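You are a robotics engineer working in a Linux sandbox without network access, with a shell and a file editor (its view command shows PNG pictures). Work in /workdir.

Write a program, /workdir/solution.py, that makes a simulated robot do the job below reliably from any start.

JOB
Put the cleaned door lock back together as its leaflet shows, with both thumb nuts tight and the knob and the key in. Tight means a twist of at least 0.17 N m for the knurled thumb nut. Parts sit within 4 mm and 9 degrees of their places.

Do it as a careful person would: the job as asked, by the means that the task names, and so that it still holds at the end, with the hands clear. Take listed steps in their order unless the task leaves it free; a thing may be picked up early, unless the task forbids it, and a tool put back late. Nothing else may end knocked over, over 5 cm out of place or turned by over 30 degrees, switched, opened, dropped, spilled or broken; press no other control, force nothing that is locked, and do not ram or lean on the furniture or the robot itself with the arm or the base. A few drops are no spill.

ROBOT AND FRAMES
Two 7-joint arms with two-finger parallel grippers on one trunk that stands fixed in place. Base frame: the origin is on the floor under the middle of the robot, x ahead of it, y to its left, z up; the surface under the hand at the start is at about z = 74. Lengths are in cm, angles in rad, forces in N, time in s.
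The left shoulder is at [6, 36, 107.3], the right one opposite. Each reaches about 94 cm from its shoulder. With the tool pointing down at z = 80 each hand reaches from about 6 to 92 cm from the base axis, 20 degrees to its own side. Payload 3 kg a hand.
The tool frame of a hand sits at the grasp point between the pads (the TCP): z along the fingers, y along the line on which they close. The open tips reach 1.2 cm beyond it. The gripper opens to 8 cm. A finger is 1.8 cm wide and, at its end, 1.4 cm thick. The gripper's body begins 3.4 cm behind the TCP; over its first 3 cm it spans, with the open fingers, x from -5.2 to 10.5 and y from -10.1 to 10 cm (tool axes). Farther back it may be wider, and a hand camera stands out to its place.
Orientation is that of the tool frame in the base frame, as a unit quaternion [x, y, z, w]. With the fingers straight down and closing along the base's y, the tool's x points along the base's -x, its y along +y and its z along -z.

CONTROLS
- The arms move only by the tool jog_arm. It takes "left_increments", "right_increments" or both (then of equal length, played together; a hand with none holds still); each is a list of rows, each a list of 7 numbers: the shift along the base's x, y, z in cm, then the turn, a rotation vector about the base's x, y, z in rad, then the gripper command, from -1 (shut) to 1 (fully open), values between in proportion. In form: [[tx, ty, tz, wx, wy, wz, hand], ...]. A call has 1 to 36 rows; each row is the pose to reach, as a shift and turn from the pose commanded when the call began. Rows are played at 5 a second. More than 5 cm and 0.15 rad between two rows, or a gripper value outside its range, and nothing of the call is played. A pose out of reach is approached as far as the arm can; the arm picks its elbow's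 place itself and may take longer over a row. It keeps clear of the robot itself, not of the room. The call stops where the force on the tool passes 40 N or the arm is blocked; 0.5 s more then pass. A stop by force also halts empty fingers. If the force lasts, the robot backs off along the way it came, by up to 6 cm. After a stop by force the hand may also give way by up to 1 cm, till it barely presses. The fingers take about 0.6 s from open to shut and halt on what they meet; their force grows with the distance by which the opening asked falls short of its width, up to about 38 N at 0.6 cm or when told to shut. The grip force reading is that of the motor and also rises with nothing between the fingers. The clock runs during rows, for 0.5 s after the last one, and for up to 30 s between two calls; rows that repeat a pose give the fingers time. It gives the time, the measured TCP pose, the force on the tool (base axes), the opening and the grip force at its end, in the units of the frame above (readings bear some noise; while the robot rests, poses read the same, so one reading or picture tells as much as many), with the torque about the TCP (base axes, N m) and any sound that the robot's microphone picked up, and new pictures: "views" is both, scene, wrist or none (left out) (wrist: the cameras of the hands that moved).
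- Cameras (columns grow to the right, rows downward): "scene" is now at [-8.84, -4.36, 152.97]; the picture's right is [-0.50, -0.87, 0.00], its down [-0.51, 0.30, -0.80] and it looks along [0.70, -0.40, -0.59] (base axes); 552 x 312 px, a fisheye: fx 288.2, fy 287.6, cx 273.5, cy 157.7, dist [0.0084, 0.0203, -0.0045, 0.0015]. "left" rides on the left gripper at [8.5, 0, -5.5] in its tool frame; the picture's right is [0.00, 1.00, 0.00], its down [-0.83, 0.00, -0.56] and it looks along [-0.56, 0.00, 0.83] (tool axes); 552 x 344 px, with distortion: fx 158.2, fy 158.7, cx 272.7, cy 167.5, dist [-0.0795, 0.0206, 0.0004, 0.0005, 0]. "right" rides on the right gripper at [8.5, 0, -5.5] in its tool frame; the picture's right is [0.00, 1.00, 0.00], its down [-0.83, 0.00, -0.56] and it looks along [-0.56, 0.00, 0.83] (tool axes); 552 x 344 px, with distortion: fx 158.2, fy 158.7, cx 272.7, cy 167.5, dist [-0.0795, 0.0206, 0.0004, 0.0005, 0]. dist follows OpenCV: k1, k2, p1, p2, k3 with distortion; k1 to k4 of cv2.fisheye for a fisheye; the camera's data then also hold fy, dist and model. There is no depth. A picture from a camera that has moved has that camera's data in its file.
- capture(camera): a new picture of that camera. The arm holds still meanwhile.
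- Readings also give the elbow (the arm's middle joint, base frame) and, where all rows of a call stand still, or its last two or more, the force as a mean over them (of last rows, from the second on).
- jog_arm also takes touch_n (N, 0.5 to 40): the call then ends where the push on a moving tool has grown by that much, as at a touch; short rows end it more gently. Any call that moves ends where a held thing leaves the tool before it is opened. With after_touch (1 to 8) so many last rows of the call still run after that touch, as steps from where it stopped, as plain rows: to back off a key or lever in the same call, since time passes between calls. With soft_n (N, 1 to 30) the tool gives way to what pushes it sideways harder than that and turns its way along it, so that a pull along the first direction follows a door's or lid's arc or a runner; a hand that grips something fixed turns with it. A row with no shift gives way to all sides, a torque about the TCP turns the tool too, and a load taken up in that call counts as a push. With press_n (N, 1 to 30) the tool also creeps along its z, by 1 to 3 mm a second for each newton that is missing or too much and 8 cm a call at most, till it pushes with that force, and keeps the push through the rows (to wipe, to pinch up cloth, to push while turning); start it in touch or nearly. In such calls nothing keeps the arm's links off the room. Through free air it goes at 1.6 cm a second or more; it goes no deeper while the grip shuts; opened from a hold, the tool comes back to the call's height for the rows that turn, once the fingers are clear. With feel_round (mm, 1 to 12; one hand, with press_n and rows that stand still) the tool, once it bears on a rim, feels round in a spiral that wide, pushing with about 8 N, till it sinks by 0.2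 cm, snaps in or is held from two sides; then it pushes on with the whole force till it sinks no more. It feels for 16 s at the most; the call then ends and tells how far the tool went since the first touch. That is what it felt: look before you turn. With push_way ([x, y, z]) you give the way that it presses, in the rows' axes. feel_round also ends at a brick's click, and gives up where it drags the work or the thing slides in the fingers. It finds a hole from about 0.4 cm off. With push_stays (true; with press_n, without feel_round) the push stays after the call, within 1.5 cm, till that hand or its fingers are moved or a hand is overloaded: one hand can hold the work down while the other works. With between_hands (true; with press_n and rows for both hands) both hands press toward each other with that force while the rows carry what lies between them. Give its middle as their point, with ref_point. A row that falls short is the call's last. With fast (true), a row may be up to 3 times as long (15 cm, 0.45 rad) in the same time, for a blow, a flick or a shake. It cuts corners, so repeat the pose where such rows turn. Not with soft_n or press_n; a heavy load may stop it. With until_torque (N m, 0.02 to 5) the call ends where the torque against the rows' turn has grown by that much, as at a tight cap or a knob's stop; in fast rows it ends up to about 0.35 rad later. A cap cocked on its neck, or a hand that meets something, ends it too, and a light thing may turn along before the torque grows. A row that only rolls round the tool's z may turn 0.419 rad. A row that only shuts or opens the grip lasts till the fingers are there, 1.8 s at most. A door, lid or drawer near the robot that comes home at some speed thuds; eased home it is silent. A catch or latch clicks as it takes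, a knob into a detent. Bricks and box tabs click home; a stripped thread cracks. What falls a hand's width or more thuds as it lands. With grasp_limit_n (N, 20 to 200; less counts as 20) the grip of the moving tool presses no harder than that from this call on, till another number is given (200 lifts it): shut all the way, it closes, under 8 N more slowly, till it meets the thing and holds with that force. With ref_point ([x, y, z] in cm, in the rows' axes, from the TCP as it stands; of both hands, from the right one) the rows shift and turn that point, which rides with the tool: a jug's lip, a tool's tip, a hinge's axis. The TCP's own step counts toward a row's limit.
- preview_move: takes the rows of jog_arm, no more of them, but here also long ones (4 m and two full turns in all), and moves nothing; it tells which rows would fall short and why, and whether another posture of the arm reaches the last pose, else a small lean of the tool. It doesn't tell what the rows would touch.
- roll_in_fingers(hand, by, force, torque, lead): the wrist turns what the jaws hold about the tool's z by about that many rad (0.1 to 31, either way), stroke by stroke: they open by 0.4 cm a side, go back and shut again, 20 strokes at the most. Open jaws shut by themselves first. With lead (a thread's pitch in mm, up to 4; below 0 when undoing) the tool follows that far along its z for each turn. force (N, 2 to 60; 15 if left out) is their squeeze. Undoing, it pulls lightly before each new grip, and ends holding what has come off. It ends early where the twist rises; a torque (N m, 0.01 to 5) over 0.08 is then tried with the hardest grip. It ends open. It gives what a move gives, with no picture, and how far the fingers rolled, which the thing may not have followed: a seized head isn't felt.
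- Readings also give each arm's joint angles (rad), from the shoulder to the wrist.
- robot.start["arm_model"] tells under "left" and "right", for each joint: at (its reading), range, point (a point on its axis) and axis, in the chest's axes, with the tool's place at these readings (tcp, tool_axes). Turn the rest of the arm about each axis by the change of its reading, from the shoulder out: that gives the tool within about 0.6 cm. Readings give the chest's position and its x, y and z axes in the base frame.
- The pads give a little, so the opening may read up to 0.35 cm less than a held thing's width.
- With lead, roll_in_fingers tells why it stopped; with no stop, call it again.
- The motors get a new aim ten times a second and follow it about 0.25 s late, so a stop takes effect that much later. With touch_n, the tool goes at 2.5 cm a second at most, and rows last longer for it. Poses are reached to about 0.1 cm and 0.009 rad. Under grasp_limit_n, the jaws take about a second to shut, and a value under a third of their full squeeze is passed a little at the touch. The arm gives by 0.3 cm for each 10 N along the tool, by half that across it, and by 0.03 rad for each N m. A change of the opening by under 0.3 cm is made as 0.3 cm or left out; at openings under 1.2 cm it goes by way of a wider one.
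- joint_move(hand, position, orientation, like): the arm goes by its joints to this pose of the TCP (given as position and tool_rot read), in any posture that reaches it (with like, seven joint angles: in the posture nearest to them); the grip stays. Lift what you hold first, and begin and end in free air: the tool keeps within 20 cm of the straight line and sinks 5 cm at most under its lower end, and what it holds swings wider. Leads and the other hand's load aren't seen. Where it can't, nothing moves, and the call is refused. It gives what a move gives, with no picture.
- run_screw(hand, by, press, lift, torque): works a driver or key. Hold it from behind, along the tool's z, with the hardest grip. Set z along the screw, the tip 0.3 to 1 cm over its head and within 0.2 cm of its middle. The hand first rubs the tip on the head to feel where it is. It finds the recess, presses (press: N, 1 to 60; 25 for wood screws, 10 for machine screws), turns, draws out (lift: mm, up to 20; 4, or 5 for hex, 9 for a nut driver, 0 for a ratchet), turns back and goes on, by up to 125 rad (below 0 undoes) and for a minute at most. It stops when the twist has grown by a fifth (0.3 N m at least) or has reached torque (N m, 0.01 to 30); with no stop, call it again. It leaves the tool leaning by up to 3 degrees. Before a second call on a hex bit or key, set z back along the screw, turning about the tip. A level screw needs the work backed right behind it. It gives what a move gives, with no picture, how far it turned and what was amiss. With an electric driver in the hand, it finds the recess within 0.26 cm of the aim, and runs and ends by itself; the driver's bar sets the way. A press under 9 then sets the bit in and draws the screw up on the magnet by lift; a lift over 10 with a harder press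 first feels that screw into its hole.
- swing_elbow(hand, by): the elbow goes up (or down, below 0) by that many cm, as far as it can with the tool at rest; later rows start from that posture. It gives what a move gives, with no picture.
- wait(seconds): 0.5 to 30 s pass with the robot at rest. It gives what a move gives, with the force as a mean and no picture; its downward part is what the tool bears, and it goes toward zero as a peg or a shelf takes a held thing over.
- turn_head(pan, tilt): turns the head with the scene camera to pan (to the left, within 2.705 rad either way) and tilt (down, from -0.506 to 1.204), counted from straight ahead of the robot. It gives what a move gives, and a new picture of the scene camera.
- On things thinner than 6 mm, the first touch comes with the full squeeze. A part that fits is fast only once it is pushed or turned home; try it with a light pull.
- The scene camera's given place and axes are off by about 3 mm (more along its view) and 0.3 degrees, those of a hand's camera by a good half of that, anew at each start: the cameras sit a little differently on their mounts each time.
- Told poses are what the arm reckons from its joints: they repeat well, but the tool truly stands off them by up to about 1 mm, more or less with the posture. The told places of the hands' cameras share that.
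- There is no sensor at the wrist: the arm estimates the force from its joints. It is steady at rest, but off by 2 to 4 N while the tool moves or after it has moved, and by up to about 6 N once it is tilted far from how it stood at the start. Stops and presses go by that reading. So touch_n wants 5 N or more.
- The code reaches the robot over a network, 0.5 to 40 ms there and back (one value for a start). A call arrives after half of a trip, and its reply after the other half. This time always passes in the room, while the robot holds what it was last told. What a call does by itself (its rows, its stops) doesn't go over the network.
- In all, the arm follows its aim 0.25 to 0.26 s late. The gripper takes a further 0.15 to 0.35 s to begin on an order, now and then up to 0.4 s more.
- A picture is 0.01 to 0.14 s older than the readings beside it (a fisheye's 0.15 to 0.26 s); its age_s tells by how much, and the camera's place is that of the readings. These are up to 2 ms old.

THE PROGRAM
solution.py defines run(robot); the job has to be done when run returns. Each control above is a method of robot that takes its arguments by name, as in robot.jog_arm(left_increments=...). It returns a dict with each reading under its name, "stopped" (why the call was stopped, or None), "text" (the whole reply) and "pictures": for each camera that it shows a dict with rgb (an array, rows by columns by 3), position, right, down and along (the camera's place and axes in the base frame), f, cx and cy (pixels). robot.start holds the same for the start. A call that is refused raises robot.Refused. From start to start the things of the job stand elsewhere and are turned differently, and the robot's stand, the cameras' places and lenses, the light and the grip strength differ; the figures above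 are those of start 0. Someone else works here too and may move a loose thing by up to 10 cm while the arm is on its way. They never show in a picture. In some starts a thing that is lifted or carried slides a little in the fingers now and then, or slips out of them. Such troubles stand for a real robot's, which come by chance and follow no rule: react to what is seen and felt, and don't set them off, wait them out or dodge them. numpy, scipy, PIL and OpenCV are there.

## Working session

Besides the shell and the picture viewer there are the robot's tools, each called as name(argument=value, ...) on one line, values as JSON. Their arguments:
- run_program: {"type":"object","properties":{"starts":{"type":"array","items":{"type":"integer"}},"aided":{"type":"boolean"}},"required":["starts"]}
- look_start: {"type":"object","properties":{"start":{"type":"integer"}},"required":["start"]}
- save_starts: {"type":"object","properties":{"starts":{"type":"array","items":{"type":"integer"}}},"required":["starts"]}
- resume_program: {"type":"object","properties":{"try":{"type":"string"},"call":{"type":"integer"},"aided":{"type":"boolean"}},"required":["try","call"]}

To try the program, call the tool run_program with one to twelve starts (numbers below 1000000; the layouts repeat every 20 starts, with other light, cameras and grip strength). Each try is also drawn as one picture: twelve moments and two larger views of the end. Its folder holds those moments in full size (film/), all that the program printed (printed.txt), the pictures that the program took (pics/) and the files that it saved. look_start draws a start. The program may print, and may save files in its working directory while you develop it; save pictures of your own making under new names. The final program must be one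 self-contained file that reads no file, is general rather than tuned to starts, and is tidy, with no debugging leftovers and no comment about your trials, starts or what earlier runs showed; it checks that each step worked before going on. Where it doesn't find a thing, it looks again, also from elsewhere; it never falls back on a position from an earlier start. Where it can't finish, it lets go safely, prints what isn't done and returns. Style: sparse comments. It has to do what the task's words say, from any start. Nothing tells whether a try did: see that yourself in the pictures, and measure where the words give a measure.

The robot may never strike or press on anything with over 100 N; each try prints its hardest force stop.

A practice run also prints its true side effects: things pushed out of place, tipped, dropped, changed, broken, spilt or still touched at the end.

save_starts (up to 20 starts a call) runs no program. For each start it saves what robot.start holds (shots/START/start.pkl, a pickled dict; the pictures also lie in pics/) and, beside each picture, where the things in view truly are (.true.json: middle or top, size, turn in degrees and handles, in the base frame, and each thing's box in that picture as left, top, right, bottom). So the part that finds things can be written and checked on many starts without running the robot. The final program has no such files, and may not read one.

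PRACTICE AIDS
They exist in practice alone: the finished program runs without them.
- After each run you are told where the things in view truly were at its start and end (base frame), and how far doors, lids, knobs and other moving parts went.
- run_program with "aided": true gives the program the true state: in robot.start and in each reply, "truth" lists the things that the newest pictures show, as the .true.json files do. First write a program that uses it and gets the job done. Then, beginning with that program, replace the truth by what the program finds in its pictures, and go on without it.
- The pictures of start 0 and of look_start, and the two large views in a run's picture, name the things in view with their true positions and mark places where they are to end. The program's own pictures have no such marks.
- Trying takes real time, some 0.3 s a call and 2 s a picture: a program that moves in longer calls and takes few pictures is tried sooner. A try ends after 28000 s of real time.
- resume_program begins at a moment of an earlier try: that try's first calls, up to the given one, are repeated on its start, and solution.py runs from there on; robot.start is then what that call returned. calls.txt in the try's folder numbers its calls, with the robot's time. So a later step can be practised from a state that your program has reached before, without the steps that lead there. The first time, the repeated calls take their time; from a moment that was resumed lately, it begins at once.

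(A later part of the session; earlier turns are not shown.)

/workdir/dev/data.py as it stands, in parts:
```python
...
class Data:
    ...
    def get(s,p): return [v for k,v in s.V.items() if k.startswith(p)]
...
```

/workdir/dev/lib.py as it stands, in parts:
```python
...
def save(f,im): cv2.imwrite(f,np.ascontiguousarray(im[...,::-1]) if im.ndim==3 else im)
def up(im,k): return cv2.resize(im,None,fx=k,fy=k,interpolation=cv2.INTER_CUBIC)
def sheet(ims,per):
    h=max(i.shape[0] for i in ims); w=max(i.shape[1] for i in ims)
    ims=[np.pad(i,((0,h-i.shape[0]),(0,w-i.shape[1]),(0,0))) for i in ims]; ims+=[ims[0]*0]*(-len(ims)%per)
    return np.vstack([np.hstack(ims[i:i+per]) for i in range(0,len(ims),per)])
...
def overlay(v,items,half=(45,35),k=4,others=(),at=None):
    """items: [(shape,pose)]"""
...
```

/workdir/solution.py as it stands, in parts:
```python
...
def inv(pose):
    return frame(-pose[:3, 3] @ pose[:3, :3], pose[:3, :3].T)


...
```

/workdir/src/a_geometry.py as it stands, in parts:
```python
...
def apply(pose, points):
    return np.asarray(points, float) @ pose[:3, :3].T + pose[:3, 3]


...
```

```bash
cd /workdir && cat src/d_arm.py src/e_parts.py src/f_scene.py
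```

```text
WORK_SPOT = (45, -5, 74.9)
CAMERA = np.array([8.5, 0, -5.5])


def camera_at(point, yaw, pitch=0.0):
    """The tool pose that puts the hand's camera at a point."""
    axes = tool_axes(yaw, pitch)
    return frame(point - axes @ CAMERA, axes)


class Arm:
    """One arm with its hand camera. Its poses are in the lock's frame, which it takes to lie at origin."""

    def __init__(self, robot, side):
        self.robot, self.side = robot, side
        self.outward = 1 if side == "left" else -1
        model = robot.start["arm_model"][side]
        chest = frame(robot.start["chest position"], np.array(robot.start["chest axes"]).T)
        self.zero, self.limits = np.array(model["at"]), np.array(model["range"])
        self.pivots, self.axes = apply(chest, model["point"]), unit(np.array(model["axis"]) @ chest[:3, :3].T)
        self.zero_pose = chest @ frame(model["tcp"], Rotation.from_matrix(np.array(model["tool_axes"]).T).as_matrix())
        self.mount, self.origin = np.eye(4), frame(WORK_SPOT)
        self.read(robot.start)
        self.commanded, self.opening = self.told, 8.0

    @property
    def pose(self):
        return inv(self.origin) @ self.told

    @property
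    def aim(self):
        return inv(self.origin) @ self.commanded

    def read(self, reply):
        def own(name):
            return np.array(reply[f"{self.side}_{name}"])

        self.told = frame(own("position"), Rotation.from_quat(own("tool_rot")).as_matrix())
        self.joints, self.width = own("joint angles"), float(own("width"))
        self.force, self.torque = own("contact_force"), own("ft_torque")
        return reply

    def chain(self, joints):
        """The tool's pose, and each joint's pivot and axis."""
        moved, pivots, axes = np.eye(4), [], []
        for pivot, axis, by in zip(self.pivots, self.axes, joints - self.zero):
            pivots.append(apply(moved, pivot))
            axes.append(moved[:3, :3] @ axis)
            spin = turn(axis * by)
            moved = moved @ frame(pivot - spin @ pivot, spin)
        return moved @ self.zero_pose, np.array(pivots), np.array(axes)

    def solve(self, pose, joints):
        """Joint angles for a pose, with the third joint left as it is."""
        joints, free = np.array(joints, float), [0, 1, 3, 4, 5, 6]
        for _ in range(25):
            at, pivots, axes = self.chain(joints)
            error = np.r_[(pose[:3, 3] - at[:3, 3]) / 30, cv2.Rodrigues(pose[:3, :3] @ at[:3, :3].T)[0].ravel()]
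            if np.abs(error).max() < 1e-3:
                joints[6] = (joints[6] - self.limits[6].mean() + np.pi) % (2 * np.pi) - np.pi + self.limits[6].mean()
                return joints
            jacobian = np.c_[np.cross(axes, at[:3, 3] - pivots) / 30, axes][free]
            step = np.linalg.solve(jacobian @ jacobian.T + 1e-4 * np.eye(6), jacobian @ error)
            joints[free] += step * min(1, 0.6 / np.abs(step).max())
        return None

    def posture(self, pose):
        """A posture clear of the joints' ends, with the elbow up and not out toward the room."""
        pose = self.origin @ pose
        to = pose[:3, 3] - self.pivots[0]
        heading = np.arctan2(to[1], to[0]) * self.axes[0, 2]
        guess = np.array([heading, 0.4, 0, 2.2, 0, 0.6, 0])
        guess[6] = rotvec(inv(self.chain(guess)[0]) @ pose)[2]
        for swing in (0, 0.3, -0.3, 0.6, -0.6, 0.9, -0.9):
            guess[2] = swing
            joints = self.solve(pose, guess)
            if joints is None:
                if swing == 0:
                    return None
                continue
            margin = np.minimum(joints - self.limits[:, 0], self.limits[:, 1] - joints)
            elbow_out = (self.chain(joints)[1][3, 1] - self.pivots[0, 1]) * self.outward
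            if np.all(margin > [0.1, 0.1, 0.1, 0.015, 0.1, 0.1, 0.25]) and elbow_out < 3.5:
                return joints
        return None

    def swing_to(self, pose, joints):
        pose = self.origin @ pose
        try:
            reply = self.robot.joint_move(hand=self.side, position=pose[:3, 3].tolist(), like=joints.tolist(),
                                          orientation=Rotation.from_matrix(pose[:3, :3]).as_quat().tolist())
        except self.robot.Refused as refusal:
            raise Trouble(f"the {self.side} arm can't get there: {refusal}") from None
        self.commanded = self.told if self.read(reply)["stopped"] else pose
        if reply["stopped"]:
            raise Trouble(f"the {self.side} arm was stopped: {reply['stopped']}")

    def follow(self, poses, **options):
        """Goes through the poses, a fifth of a second each; tells why it stopped on the way, if it did."""
        for first in range(0, len(poses), 20):
            way = [self.origin @ pose for pose in poses[first:first + 20]]
            rows = [[*twist_between(self.commanded, pose).tolist(), self.opening / 4 - 1] for pose in way]
            reply = self.read(self.robot.jog_arm(**{f"{self.side}_increments": rows}, **options))
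            stop = reply["stopped"] or ("out of reach" if "out of reach" in reply["text"] else None)
            self.commanded = self.told if stop else way[-1]
            if stop:
                return stop
        return None

    def line_to(self, pose, step=3.0, start=None):
        start = self.aim if start is None else start
        twist = twist_between(start, pose)
        count = int(np.ceil(max(np.linalg.norm(twist[:3]) / step, np.linalg.norm(twist[3:]) / 0.12, 0.5)))
        return [twisted(start, twist * (i + 1) / count, start[:3, 3]) for i in range(count)]

    def move(self, pose, step=3.0, rest=1, **options):
        return self.follow(self.line_to(pose, step) + [pose] * rest, **options)

    def settle(self, pose):
        """Goes to the pose and takes out what friction leaves of the way."""
        self.move(pose, step=1.5)
        for _ in range(3):
            error = twist_between(self.pose, pose)
            if np.linalg.norm(error[:2]) < 0.035 and abs(error[2]) < 0.06 and np.linalg.norm(error[3:]) < 0.004:
                break
            self.move(twisted(self.aim, 0.8 * np.clip(error, -0.15, 0.15), self.aim[:3, 3]))

    def set_opening(self, opening):
        self.opening = float(np.clip(opening, 0, 8))
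        return self.follow([self.aim] * 3)

    def look(self):
        return View(self.robot.capture(camera=self.side)["pictures"][self.side], self)


def spins(axis, count, about=(0, 0, 0)):
    return [twisted(HOME, np.r_[0, 0, 0, axis * 2 * np.pi * i / count], np.array(about)) for i in range(count)]


class Grip:
    """A way to hold a part: the tool's pose in the part's frame, and the width between the jaws."""

    def __init__(self, point, closing, approach, width, depth, cost):
        axes = np.c_[np.cross(closing, approach), closing, approach]
        self.tool, self.width, self.cost = frame(np.array(point) - depth * approach, axes), width, cost

    def suits(self, shape):
        """Whether the hand keeps clear of the part, but for the pads."""
        points, boxes = apply(inv(self.tool), shape.skin)[:, None], hand_boxes(self.width + 0.24)
        return not np.any(np.all((points > boxes[:, 0]) & (points < boxes[:, 1]), 2))


def from_above(point, closing, width, depth, pitches=(0,), turns=2):
    """Grips on an upright part; depth is how far the point lies beyond the TCP."""
    return [Grip(point, across, turn(across * rad(pitch)) @ -Z, width, depth, abs(pitch) / 15)
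            for across in (spin[:3, :3] @ closing for spin in spins(Z, turns)) for pitch in pitches]


def from_all_round(point, closings, width, cost=0.0):
    """Grips from any side, for carrying a part to where it can be gripped better."""
    return [Grip(point, sign * closing, turn(closing * rad(pitch)) @ unit(np.cross(closing, X + Y - abs(closing[0]) * X
                                                                                   if abs(closing[2]) > 0.99 else Z)),
                 width, depth, cost + 0.5 * (depth > 0.5))
            for closing in closings for sign in (1, -1) for pitch in range(0, 360, 10) for depth in (0.35, 0.8)]


def around(axis, start):
    return [turn(axis * rad(by)) @ start for by in range(0, 180, 15)]


class Part:
    """A loose part. place is where it belongs and entry the height of its underside when it starts to go in.

    alike are the turns that leave it the same, stand is a pose that the board offers it, grips are fit for putting it
    in and carrying grips only for moving it about.
    """

    def __init__(self, name, shape, material, place, entry, grips, carrying=(), alike=(HOME,), stand=None):
        self.name, self.shape, self.material, self.place, self.entry = name, shape, material, frame(place), entry
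        self.grips, self.carrying, self.alike = grips, carrying, alike
        self.stand = None if stand is None else frame(stand)
        self.pose, self.fitted, self.not_at = None, False, []

    @property
    def centre(self):
        return apply(self.pose, self.shape.centre)

    def righted(self, pose):
        return max((pose @ turned for turned in self.alike), key=lambda other: round(other[2, 2], 3))

    def nearest(self, pose, to):
        """Of the poses that look like this one, that which is least turned from another."""
        return max((pose @ turned for turned in self.alike), key=lambda other: np.sum(other[:3, :3] * to[:3, :3]))

    def apart(self, a, b):
        probes = self.shape.probes[0][:16] + self.shape.centre
        return np.linalg.norm(apply(self.nearest(a, b), probes) - apply(b, probes), axis=1).max()


def lock_parts():
    """The parts, in the leaflet's order."""
    slants = (0, 12, -12, 24, -24)
    lever = dict(grips=from_above((-1.2, 0, 0.17), Y, 2.56, 0.95), alike=spins(X, 2, LEVER.centre),
                 carrying=from_all_round((-1.2, 0, 0.17), [Y], 2.56) + from_all_round((0, 0, 0.17), [X], 5.76, 1))
    nut = dict(grips=from_above((0, 0, 0.87), Y, 2.38, 0.6, turns=24), alike=spins(Z, 24),
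               carrying=from_all_round((0, 0, 0.87), around(Z, X), 2.38) + from_all_round((0, 0, 0.65), [Z], 1.3, 1))
    return [
        Part("dead bolt", DEAD_BOLT, "blue", (-3.12 - 0.55, -1.6, FLOOR), RIM, from_above((-4.95, 0, 0.85), Y, 2.56, 0.6),
             from_all_round((-3.4, 0, 0.85), [Y], 2.56) + from_all_round((-3.6, 0, 0.77), [Z], 1.55, 1)),
        Part("brass lever", LEVER, "brass", (-1.28, -1.6, 0.6), 1.75, stand=(15, -6, 1), **lever),
        Part("copper lever", LEVER, "copper", (-1.28, -1.6, 0.97), 1.75, stand=(15, -12, 1), **lever),
        Part("latch", LATCH, "brass", (-2.45, 2.4, FLOOR), RIM, from_above((0.1, 0, 0.7), Y, 0.8, 0.85),
             from_all_round((-0.8, 0, 0.6), [Y], 0.8) + from_all_round((-4.5, 0, 0.8), [Y], 1.76, 1)
             + from_all_round((-0.8, 0, 0.53), [Z], 1.07, 1)),
        Part("follower", FOLLOWER, "brass", (*HUB, FLOOR), 1.15, from_above((0, 0, 1.32), Y, 1.64, 0.93, turns=24),
             from_all_round((0, 0, 0.8), around(Z, X), 1.64) + from_all_round((0, 0, 0.7), [Y], 2.7, 0.5)
             + from_all_round((0, 0, 0.79), [Z], 1.58, 0.5), spins(Z, 2)),
        Part("spring", SPRING, "steel", (5.54, 2.4, FLOOR), 1.15, from_above((0, 0, 0.6), Y, 1.16, 0.82),
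             from_all_round((0, 0, 0.6), around(X, Y), 1.16) + from_all_round((0, 0, 0.6), [X], 3.0, 2),
             [a @ b for a in spins(X, 72, SPRING.centre) for b in spins(Z, 2)]),
        Part("cover", COVER, "black", (0, 0, LEDGE), STUD_TOP, from_above((*HUB, 0.9), Y, 2.78, 0.72, turns=24),
             from_all_round((*HUB, 0.9), around(Z, X), 2.78), stand=(-18, 6.5, 1)),
        Part("first nut", NUT, "steel", (*STUDS[0], 2.28), STUD_TOP, **nut),
        Part("second nut", NUT, "steel", (*STUDS[1], 2.28), STUD_TOP, **nut),
        Part("key", KEY, "steel", (*KEYHOLE, FLOOR), 2.28, from_above((0, 0, 5.6), Y, 0.44, 0.35, slants),
             from_all_round((0, 0, 5.6), [Y], 0.44) + from_all_round((0, 0, 5.6), [X], 2.4, 1), stand=(*KEY_HOLDER, 0)),
        Part("knob", KNOB, "brass", (*HUB, 0.85), 3.4,
             from_above((0, 0, 4.95), Y, 4.4, 0.34, slants + (36, -36, 48, -48, 60, -60), turns=24),
             alike=spins(Z, 4), stand=(*KNOB_HOLDER, 0.3))]


class Heights:
    """How high things stand over each spot of the table."""

    CELL, LOW, SIZE = 0.1, np.array([-52, -36]), (1040, 760)

    def __init__(self, values=None):
        self.values = np.full(self.SIZE, TABLE, np.float32) if values is None else values
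        self.widened = {}

    @classmethod
    def cells(cls, points):
        cells = np.rint((points[..., :2] - cls.LOW) / cls.CELL).astype(int)
        return tuple(np.clip(cells[..., i], 0, cls.SIZE[i] - 1) for i in (0, 1))

    def adding(self, things):
        values = self.values.copy()
        for shape, pose in things:
            points = apply(pose, shape.shell)
            np.maximum.at(values, self.cells(points), np.float32(points[:, 2]))
        return Heights(values)

    def at(self, points, margin=0.0):
        if margin not in self.widened:
            size = 2 * round(margin / self.CELL) + 1
            self.widened[margin] = cv2.dilate(self.values, cv2.getStructuringElement(cv2.MORPH_ELLIPSE, (size, size)))
        return self.widened[margin][self.cells(points)]

    def gap(self, points, margin=0.0):
        return (points[:, 2] - self.at(points, margin)).min()

    def room(self, tool, opening, margin=0.2, fingers=True):
        """How far the hand could come down before it is too near to something."""
        tips, body = (apply(tool, points) for points in hand_points(round(opening, 1)))
        return min(self.gap(tips, margin) - 0.08 if fingers else np.inf, self.gap(body, 0.5 + 1.5 * margin) - 0.35)


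class Scene:
    """What lies where, in the lock's frame."""

    def __init__(self):
        self.parts = lock_parts()
        self.bare = Heights()
        corners = Heights.cells(np.array([BOARD.low, BOARD.high]))
        self.bare.values[tuple(slice(low, high + 1) for low, high in corners)] = 0
        self.fixed = self.bare.adding([(CASE, HOME), (HOLDERS, HOME)])
        self.around = np.zeros(Heights.SIZE, bool)

    def things(self, *but):
        return [(part.shape, part.pose) for part in self.parts if part.pose is not None and part not in but]

    def blockers(self, *but):
        return [(CASE, HOME), (HOLDERS, HOME), (BOARD, HOME)] + self.things(*but)

    def heights(self, *but, beside=8.0):
        """Things beside the board count as this high, and those behind it as leaning back like the leaflet."""
        depth = cv2.distanceTransform(np.uint8(self.around), cv2.DIST_L2, 3) * Heights.CELL
        x, y = np.meshgrid(*[low + Heights.CELL * np.arange(size) for low, size in zip(Heights.LOW, Heights.SIZE)],
                           indexing="ij")
        behind = (y > BOARD.high[1]) & (np.abs(x) < BOARD.high[0] + 1)
        foreign = np.where(self.around, np.where(behind, TABLE + 2.1 * depth, beside), TABLE)
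        return Heights(np.maximum(self.fixed.values, np.float32(foreign))).adding(self.things(*but))

    def map_surroundings(self, views, cell=0.4):
        """Marks where large things cover the table beside and behind the board."""
        high = Heights.LOW + Heights.CELL * np.array(Heights.SIZE)
        hull = Hull(views, "table", np.r_[Heights.LOW, TABLE], np.r_[high, TABLE + 0.1], cell)
        x, y = hull.grid[:, :, 0, 0], hull.grid[:, :, 0, 1]
        covered = (hull.values[..., 0] < 0.03) & (y > BOARD.low[1] - 1)
        covered &= (np.abs(x) > BOARD.high[0] + 0.8) | (y > BOARD.high[1] + 0.8)
        covered = ndimage.binary_opening(np.pad(covered, 8, "edge"), np.ones((12, 12)))[8:-8, 8:-8]
        self.around = cv2.resize(np.uint8(covered), Heights.SIZE[::-1], interpolation=cv2.INTER_NEAREST) > 0

    def hull(self, part, views, low, high, cell):
        top = 7.4 if part.shape.high[2] > 3 else 4.0
        hull = Hull(views, part.material, np.r_[low, TABLE], np.r_[high, top], cell)
        for shape, pose in [(CASE, HOME)] + self.things(part):
            hull.clear(shape, pose)
        return hull

    def locate(self, part, views, hull, allowed, guesses=(), count=300):
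        """The pose that explains the views best, and how well."""
        shape, blockers, ground = part.shape, self.blockers(part), self.bare.at

        def refined(pose, play=FREE):
            centre = apply(pose, shape.centre)
            seeing = [view for view in views if sample(view.unblocked, view.project(centre[None]))[0] > 0.5]
            seeing = sorted(seeing, key=lambda view: np.linalg.norm(view.eye - centre))[:4]
            near = [other for other in blockers if np.linalg.norm(apply(other[1], other[0].centre) - centre)
                    < other[0].radius + shape.radius + 6]
            pose, support = fit(shape, pose, seeing, play, others=near, reaches=(5, 3.5, 2.5, 1.5, 1.5))
            centre = apply(pose, shape.centre)
            sunk = max(0, -self.bare.gap(apply(pose, shape.skin)) - 0.15)
            merit = support + 0.5 * hull.match(shape, pose[None, :3, :3], centre[None])[0] - sunk - ~allowed(centre)
            return part.righted(pose), merit

        guesses = [pose for pose in (*guesses, part.stand) if pose is not None and allowed(apply(pose, shape.centre))]
        for pose in hull.search(shape, ground, allowed, count):
            if len(guesses) < 9 and all(part.apart(pose, other) > 0.6 for other in guesses):
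                guesses.append(pose)
        best = max(map(refined, guesses), key=lambda result: result[1])
        rng = np.random.default_rng(0)
        for _ in range(6):
            twist = rng.normal(size=6) * np.repeat([0.25, min(0.3, 0.4 / shape.radius)], 3)
            best = max(best, refined(twisted(best[0], twist, apply(best[0], shape.centre))), key=lambda result: result[1])
        if angle(best[0][:3, 2], Z) < rad(14):
            level = twisted(best[0], np.r_[0, 0, 0, rotvec(aligning(best[0][:3, 2], Z))], apply(best[0], shape.centre))
            level = refined(level, UPRIGHT)
            best = level if level[1] > best[1] - 0.05 else best
        return best

    def survey(self, views, parts):
        """Finds the parts anew in views of the whole board."""
        for part in parts:
            part.pose = None
        for part in sorted(parts, key=lambda part: (part.stand is None, -part.shape.high[2] * part.shape.radius ** 2)):
            def allowed(points):
                free = ~self.around[Heights.cells(points)] & (self.bare.at(points, 6.0) > TABLE / 2)
                for spot in part.not_at:
                    free &= np.linalg.norm(points[..., :2] - spot[:2], axis=-1) > 1.5
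                return free

            hull = self.hull(part, views, BOARD.low[:2] - 8, BOARD.high[:2] + 8, 0.3)
            part.pose, part.merit = self.locate(part, views, hull, allowed, count=800)

    def inspect(self, part, views):
        """The pose of a part near where it is thought to be, and how well that explains the views."""
        spot, span = part.centre[:2], part.shape.radius + 3
        return self.locate(part, views, self.hull(part, views, spot - span, spot + span, 0.2),
                           lambda points: np.linalg.norm(points[..., :2] - spot, axis=-1) < 3, [part.pose])
```

```bash
cd /workdir && cat dev/lib.py dev/data.py dev/t7.py dev/build.py dev/p_collect.py; ls runs; ls start0/pics
```

```text
import glob,os
_d=os.path.dirname(os.path.abspath(__file__))
for _f in sorted(glob.glob(_d+'/../src/*.py')): exec(compile(open(_f).read(),_f,'exec'))
import pickle
def load(f): return pickle.load(open(f,'rb'))
def save(f,im): cv2.imwrite(f,np.ascontiguousarray(im[...,::-1]) if im.ndim==3 else im)
def up(im,k): return cv2.resize(im,None,fx=k,fy=k,interpolation=cv2.INTER_CUBIC)
def sheet(ims,per):
    h=max(i.shape[0] for i in ims); w=max(i.shape[1] for i in ims)
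    ims=[np.pad(i,((0,h-i.shape[0]),(0,w-i.shape[1]),(0,0))) for i in ims]; ims+=[ims[0]*0]*(-len(ims)%per)
    return np.vstack([np.hstack(ims[i:i+per]) for i in range(0,len(ims),per)])
np.set_printoptions(precision=3,suppress=True,linewidth=160)
class FakeArm:
    def __init__(s,side='right'): s.mount=np.eye(4); s.side=side; s.origin=np.eye(4)
def view_of(rec,arm):
    arm.told=rec['pose'] if 'pose' in rec else frame(rec['p'],rec['R']); arm.width=rec['w']
    v=View(rec['pic'],arm); v.truth=rec.get('truth'); return v
def overlay(v,items,half=(45,35),k=4,others=(),at=None):
    """items: [(shape,pose)]"""
    m=np.round(v.project(apply(items[0][1],items[0][0].centre) if at is None else at)); m=np.clip(m,0,[551,343])
    im=up(cv2.getRectSubPix(v.rgb,(2*half[0],2*half[1]),(m[0]+.5,m[1]+.5)),k); im=(255*(im/255.)**.75).astype(np.uint8)
    for (shape,pose),c in zip(items,[(255,0,0),(0,255,255),(255,0,255),(0,255,0)]*5):
        pts,_=v.outline(shape,pose,[o for o in list(others)+list(items) if o[1] is not pose])
        for p in v.project(apply(pose,pts))[::2]:
            cv2.circle(im,tuple(np.int32(((p-m-.5+np.array(half))*k-.5+k/2-k/2)*16)),9,c,-1,cv2.LINE_AA,4)
    return im
def show(pose):
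    z=pose[:3,2]; return f"{pose[:3,3]} yaw {np.degrees(np.arctan2(pose[1,0],pose[0,0])):.1f} tilt {np.degrees(angle(z,Z)):.1f}"
import sys,time; sys.path.insert(0,'dev')
from lib import *
SH=dict(latch=LATCH,follower=FOLLOWER,spring=SPRING,dead=DEAD_BOLT,brass=LEVER,copper=LEVER,cover=COVER,knob=KNOB,key=KEY,nut=NUT)
NAMES={'brass latch bolt':'latch','brass follower':'follower','coil spring':'spring','blued dead bolt':'dead','brass lever':'brass','copper lever':'copper','black lock cover':'cover','brass door knob':'knob','old door key':'key','knurled thumb nut':'nut'}
def runs(): return {int(f.split('start')[1].split('/')[0]):f for f in sorted(glob.glob('runs/*/data.pkl'))}
def truepose(t):
    sh=SH[NAMES[t['name']]]; R=turn(Z*rad(t['yaw'])); return frame(np.array(t['centre'])-R@sh.centre,R)
class Data:
    def __init__(s,n,cal=True):
        s.d=d=load(runs()[n]); s.A=FakeArm(); s.L=FakeArm('left')
        s.V={k:view_of(r,s.L if 'left' in k else s.A) for k,r in d.items() if isinstance(r,dict)}
        s.things=d['things']; c=[t for t in s.things if t['name']=='black lock case'][0]['centre']
        s.true=frame([c[0],c[1],74.9],turn(-Z*np.pi/2))
        if cal: s.A.origin,s.sup=s.calibrated(n)
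        s.close={}
        for k,r in d.items():
            if isinstance(r,dict) and 'thing' in r: s.close.setdefault(k[:-2],(r['thing'],[]))[1].append(s.V[k])
    def get(s,p): return [v for k,v in s.V.items() if k.startswith(p)]
    def calibrated(s,n):
        f=f'tmp/cal{n}.pkl'
        if not os.path.exists(f):
            s.A.origin=s.true; r=calibrate(s.A,s.get('calright')+s.get('over')+s.get('survey4')+s.get('survey1')); r=(s.A.origin,r); pickle.dump((r,s.A.mount),open(f,'wb'))
        r,s.A.mount=load(f); return r
    def truth(s,name):
        n={'dead bolt':'dead','brass lever':'brass','copper lever':'copper','first nut':'nut','second nut':'nut'}.get(name,name)
        return [dict(t,c=apply(inv(s.true),t['centre'])) for t in s.things if NAMES.get(t['name'])==n]
from data import *
ims=[]
for n in map(int,sys.argv[2:]):
    D=Data(n); o=D.A.origin; m=D.A.mount; t0=time.time()
    if n!=26:
        D.A.origin=frame(WORK_SPOT); D.A.mount=np.eye(4); P,s=find_case(D.V['over']); e=twist_between(o,D.A.origin@P); D.A.origin=o; D.A.mount=m
        print(n,'case %.2f'%s,e[[0,1,5]].round(2),'%.1fs'%(time.time()-t0),end=' | ')
    S=Scene(); vs=D.get('survey')+D.get('over'); S.map_surroundings(vs); S.survey(vs,S.parts)
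    for p in S.parts:
        e=min(np.linalg.norm(p.centre-t['c']) for t in D.truth(p.name)); print(p.name[:3],'%.2f'%p.merit+('(%.1f!)'%e if e>.4 else ''),end=' ')
    print('%.0fs'%(time.time()-t0)); pickle.dump(([p.pose for p in S.parts],S.around),open(f'tmp/scene{n}.pkl','wb'))
    H=S.heights().values; ims.append(cv2.resize(cv2.applyColorMap(np.uint8(np.clip((H+1.5)/12*255,0,255)),cv2.COLORMAP_TURBO)[...,::-1].transpose(1,0,2)[::-1],None,fx=.37,fy=.37,interpolation=cv2.INTER_AREA))
save(sys.argv[1],sheet(ims,4))
# usage: build.py [extra dev files appended]
import sys,glob
src=''.join(open(f).read() for f in sorted(glob.glob('/workdir/src/*.py')))
for f in sys.argv[1:]: src+='\n\n'+open(f).read()
open('/workdir/solution.py','w').write(src); compile(src,'s','exec'); print(src.count('\n'),'lines')
import pickle,time
CAMERA=np.array([8.5,0,-5.5])
def run(robot):
    L,A=Arm(robot,'left'),Arm(robot,'right')
    things={}
    def snap(arm,name):
        o=robot.capture(camera=arm.side)
        for t in o.get('truth') or []:
            if 'size' in t: things[(t['name'],round(t['centre'][0]/2),round(t['centre'][1]/2))]=t
        pic=dict(o['pictures'][arm.side])
        recs[name]=dict(pic=pic,truth=o.get('truth'),pose=arm.pose,w=arm.width,joints=arm.joints)
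    recs={}
    def swing(arm,pose):
        q=arm.posture(pose)
        if q is None: print('no posture',pose[:3,3]); return False
        t=time.time()
        try: arm.swing_to(pose,q)
        except Trouble as e: print('TROUBLE',e); return False
        return True
    def cam(x,y,z,yaw,pitch=0):
        R=tool_axes(rad(yaw),rad(pitch)); return frame(np.array([x,y,z])-R@CAMERA,R)
    def rise(arm,z):
        if arm.aim[2,3]<z-.1: arm.move(shifted(arm.aim,Z*(z-arm.aim[2,3])),step=4.5)
    def go(arm,pose):
        q=arm.posture(pose)
        if q is None: return False
        if np.abs(q-arm.joints)[6]>2.2 or np.abs(q-arm.joints)[:6].max()>0.9:
            rise(arm,92); top=shifted(pose,Z*max(0,92-pose[2,3]))
            if not swing(arm,top): return False
        r=arm.move(pose,step=4.5,rest=1)
        if r: print('move',r,pose[:3,3])
        return True
    rise(L,100); rise(A,100)
    swing(L,frame([33,34,120],tool_axes(0)))
    swing(A,cam(40,-6.5,106,0,15)); snap(A,'over')
    for i,(x,y) in enumerate([(28,-24),(28,-6.5),(28,13),(46,13),(46,-6.5),(46,-26)]):
        go(A,cam(x,y,97,0)); snap(A,f'survey{i}')
    C=np.array([t['centre'] for t in things.values() if t['name']=='black lock case'][0])
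    def calib(arm):
        s=arm.outward
        for i,(dx,dy,yaw) in enumerate([(-5,-5,0),(-5,5,0),(0,-5,90),(5,-4,180),(5,4,180),(0,5,-70)] if s<0 else [(-5,5,0),(-5,-5,0),(0,5,-90),(0,-5,60),(5,0,180),(3,4,-130)]):
            if go(arm,cam(C[0]+dx,C[1]+dy,89.2,yaw)): snap(arm,f'cal{arm.side}{i}')
            else: print('no cal',arm.side,i)
        p=frame([C[0]-4.8,C[1],84],tool_axes(0)); go(arm,p)
        arm.move(shifted(p,-Z*4.6),opening=0,rest=3)
        r=arm.move(shifted(p,-Z*6),step=0.1,touch_n=5)
        recs['touch'+arm.side]=arm.pose
        arm.move(p,opening=8,rest=2)
    calib(A)
    def ok(pose):
        pts=apply(pose,[[x,y,z] for b in hand_boxes(8) for x in b[:,0] for y in b[:,1] for z in b[:,2]])
        return np.all(pts[:,0]<C[0]+15.5+0.5*(pts[:,2]-74)) and A.posture(pose) is not None
    names={'brass latch bolt':'latch','brass follower':'follower','coil spring':'spring','blued dead bolt':'dead','brass lever':'brass','black lock cover':'cover','brass door knob':'knob','old door key':'key','knurled thumb nut':'nut'}
    todo=[t for t in things.values() if t['name'] in names]
    todo.sort(key=lambda t:np.arctan2(t['centre'][1]-C[1],t['centre'][0]-C[0]))
    rng=np.random.default_rng(0)
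    for k,t in enumerate(todo):
        P=np.array(t['centre'][:2])+rng.normal(0,.4,2)
        for j,a0 in enumerate((80,180,-80)):
            for da,yaw,r in sorted(itertools.product((0,25,-25,50,-50),(0,45,-45,90,-75,180),(8.5,5)),key=lambda c:abs(c[0])+abs(c[1])*.5+(c[2]<6)*40):
                a=a0+da
                if np.cos(rad(a+180-yaw))<-0.25: continue
                pose=cam(P[0]+r*np.cos(rad(a)),P[1]+r*np.sin(rad(a)),89.2,yaw)
                if ok(pose) and go(A,pose): snap(A,f"{names[t['name']]}_{k}_{j}"); recs[f"{names[t['name']]}_{k}_{j}"]['thing']=t; break
            else: print('no view',t['name'],a0)
    rise(A,95); swing(A,frame([40,-52,105],tool_axes(0)))
    swing(L,cam(43,-1.5,98,0)); calib(L)
    p=L.aim
    recs['things']=list(things.values())
    pickle.dump(recs,open('data.pkl','wb'))
002_start1
003_start1
004_start6
005_start0
006_start0
007_start26
008_start20
008_start21
008_start22
008_start23
008_start24
008_start25
008_start27
008_start28
008_start29
008_start30
009_start31
009_start32
009_start33
009_start34
009_start36
009_start37
009_start38
009_start39
000_left.json
000_left.png
000_right.json
000_right.png
000_scene.json
000_scene.png
```

View /workdir/start0/pics/000_scene.png

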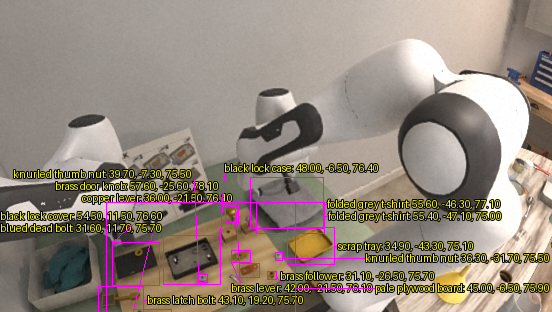

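```bash
cd /workdir && cat > dev/v3.py <<'EOF'
from data import *
D=Data(20)
ims=[up(D.V['over'].rgb[20:280,110:440],3)]
save('tmp/o.png',ims[0])
for t in D.things: print(t['name'],np.round(apply(inv(D.true),t['centre']),1),t['size'],t.get('yaw'))
EOF
python dev/v3.py
```

```text
brass latch bolt [-25.7  -4.9   0.8] [12.8, 4.0, 1.6] 78.0
brass follower [ 20.  -16.9   0.8] [1.7, 2.8, 1.6] 13.0
coil spring [  9.5 -12.5   0.6] [3.0, 1.2, 1.2] -153.0
blued dead bolt [-18.2 -16.4   0.8] [11.0, 2.6, 1.6] -140.0
brass lever [15.  -6.   1.2] [5.8, 2.6, 0.4] -90.0
copper lever [ 15.  -12.    1.2] [5.8, 2.6, 0.4] -90.0
black lock cover [-18.    6.5   1.7] [14.1, 9.1, 1.4] -90.0
brass door knob [19.1  9.6  3.2] [4.4, 4.4, 6.4] -141.0
old door key [22.6  3.2  3.4] [2.5, 0.6, 6.8] -90.0
knurled thumb nut [ 0.8 -8.3  0.6] [2.4, 2.4, 1.3] -69.0
knurled thumb nut [ 25.2 -11.7   0.6] [2.4, 2.4, 1.3] -105.0
black lock case [0.  0.  1.5] [15.0, 10.0, 3.0] -90.0
pale plywood board [ 0. -3.  1.] [53.0, 33.0, 3.9] -90.0
door lock leaflet [-4.8 29.2 12.4] [42.0, 19.3, 26.5] -84.0
scrap tray [ 36.8 -13.1   0.2] [13.0, 9.6, 2.2] -90.0
folded grey t-shirt [39.8  7.6  2.2] [21.5, 24.4, 2.1] -89.0
folded grey t-shirt [40.6  7.4  0.1] [21.5, 24.4, 2.1] -91.0
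white wash basket [-44.   10.5   2.8] [24.6, 21.6, 7.4] -90.0
```

View /workdir/tmp/o.png

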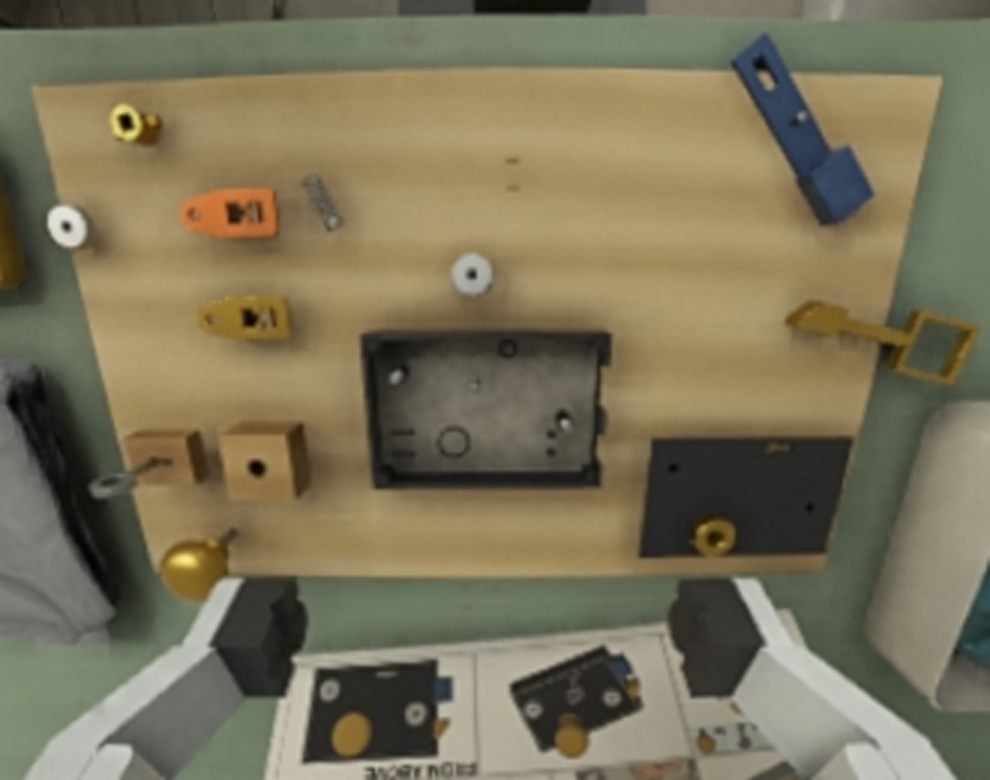

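```bash
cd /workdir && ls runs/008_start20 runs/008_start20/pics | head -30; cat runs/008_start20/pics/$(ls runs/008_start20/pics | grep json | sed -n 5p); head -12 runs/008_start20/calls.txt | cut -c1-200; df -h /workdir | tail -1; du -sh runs
```

```text
runs/008_start20:
calls.txt
data.pkl
film
film.png
pics
printed.txt
solution.py

runs/008_start20/pics:
000_left.json
000_left.png
000_right.json
000_right.png
000_scene.json
000_scene.png
005_right.json
005_right.png
007_right.json
007_right.png
009_right.json
009_right.png
012_right.json
012_right.png
014_right.json
014_right.png
016_right.json
016_right.png
019_right.json
019_right.png
{"position": [27.87, -24.03, 96.95], "right": [0.0003, 1.0, -0.0013], "down": [0.8259, 0.0005, 0.5639], "along": [0.5639, -0.0012, -0.8259], "f": 158.2, "cx": 272.7, "cy": 167.5, "fy": 158.7, "dist": [-0.0795, 0.0206, 0.0004, 0.0005, 0], "model": "radial", "age_s": 0.024}1 1.2 s jog_arm
2 3.9 s joint_move
3 5.6 s joint_move
4 5.6 s capture
5 7.5 s jog_arm
6 7.5 s capture
7 9.0 s jog_arm
8 9.0 s capture
9 10.7 s jog_arm
10 10.7 s capture
11 12.4 s jog_arm
12 12.4 s capture
/dev/vda        252G  2.4G   79G   3% /
939M	runs
```

```bash
cd /workdir && cat > dev/v4.py <<'EOF'
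from data import *
D=Data(20); ims=[]
for k,(t,vs) in D.close.items():
    if k.startswith(('brass','cover')):
        c=apply(inv(D.true),t['centre'])
        for v in vs: ims.append(overlay(v,[],half=(110,75),k=2,at=c-Z*.8))
save('tmp/o.png',sheet(ims,3))
EOF
python dev/v4.py
```

```text
(no output)
```

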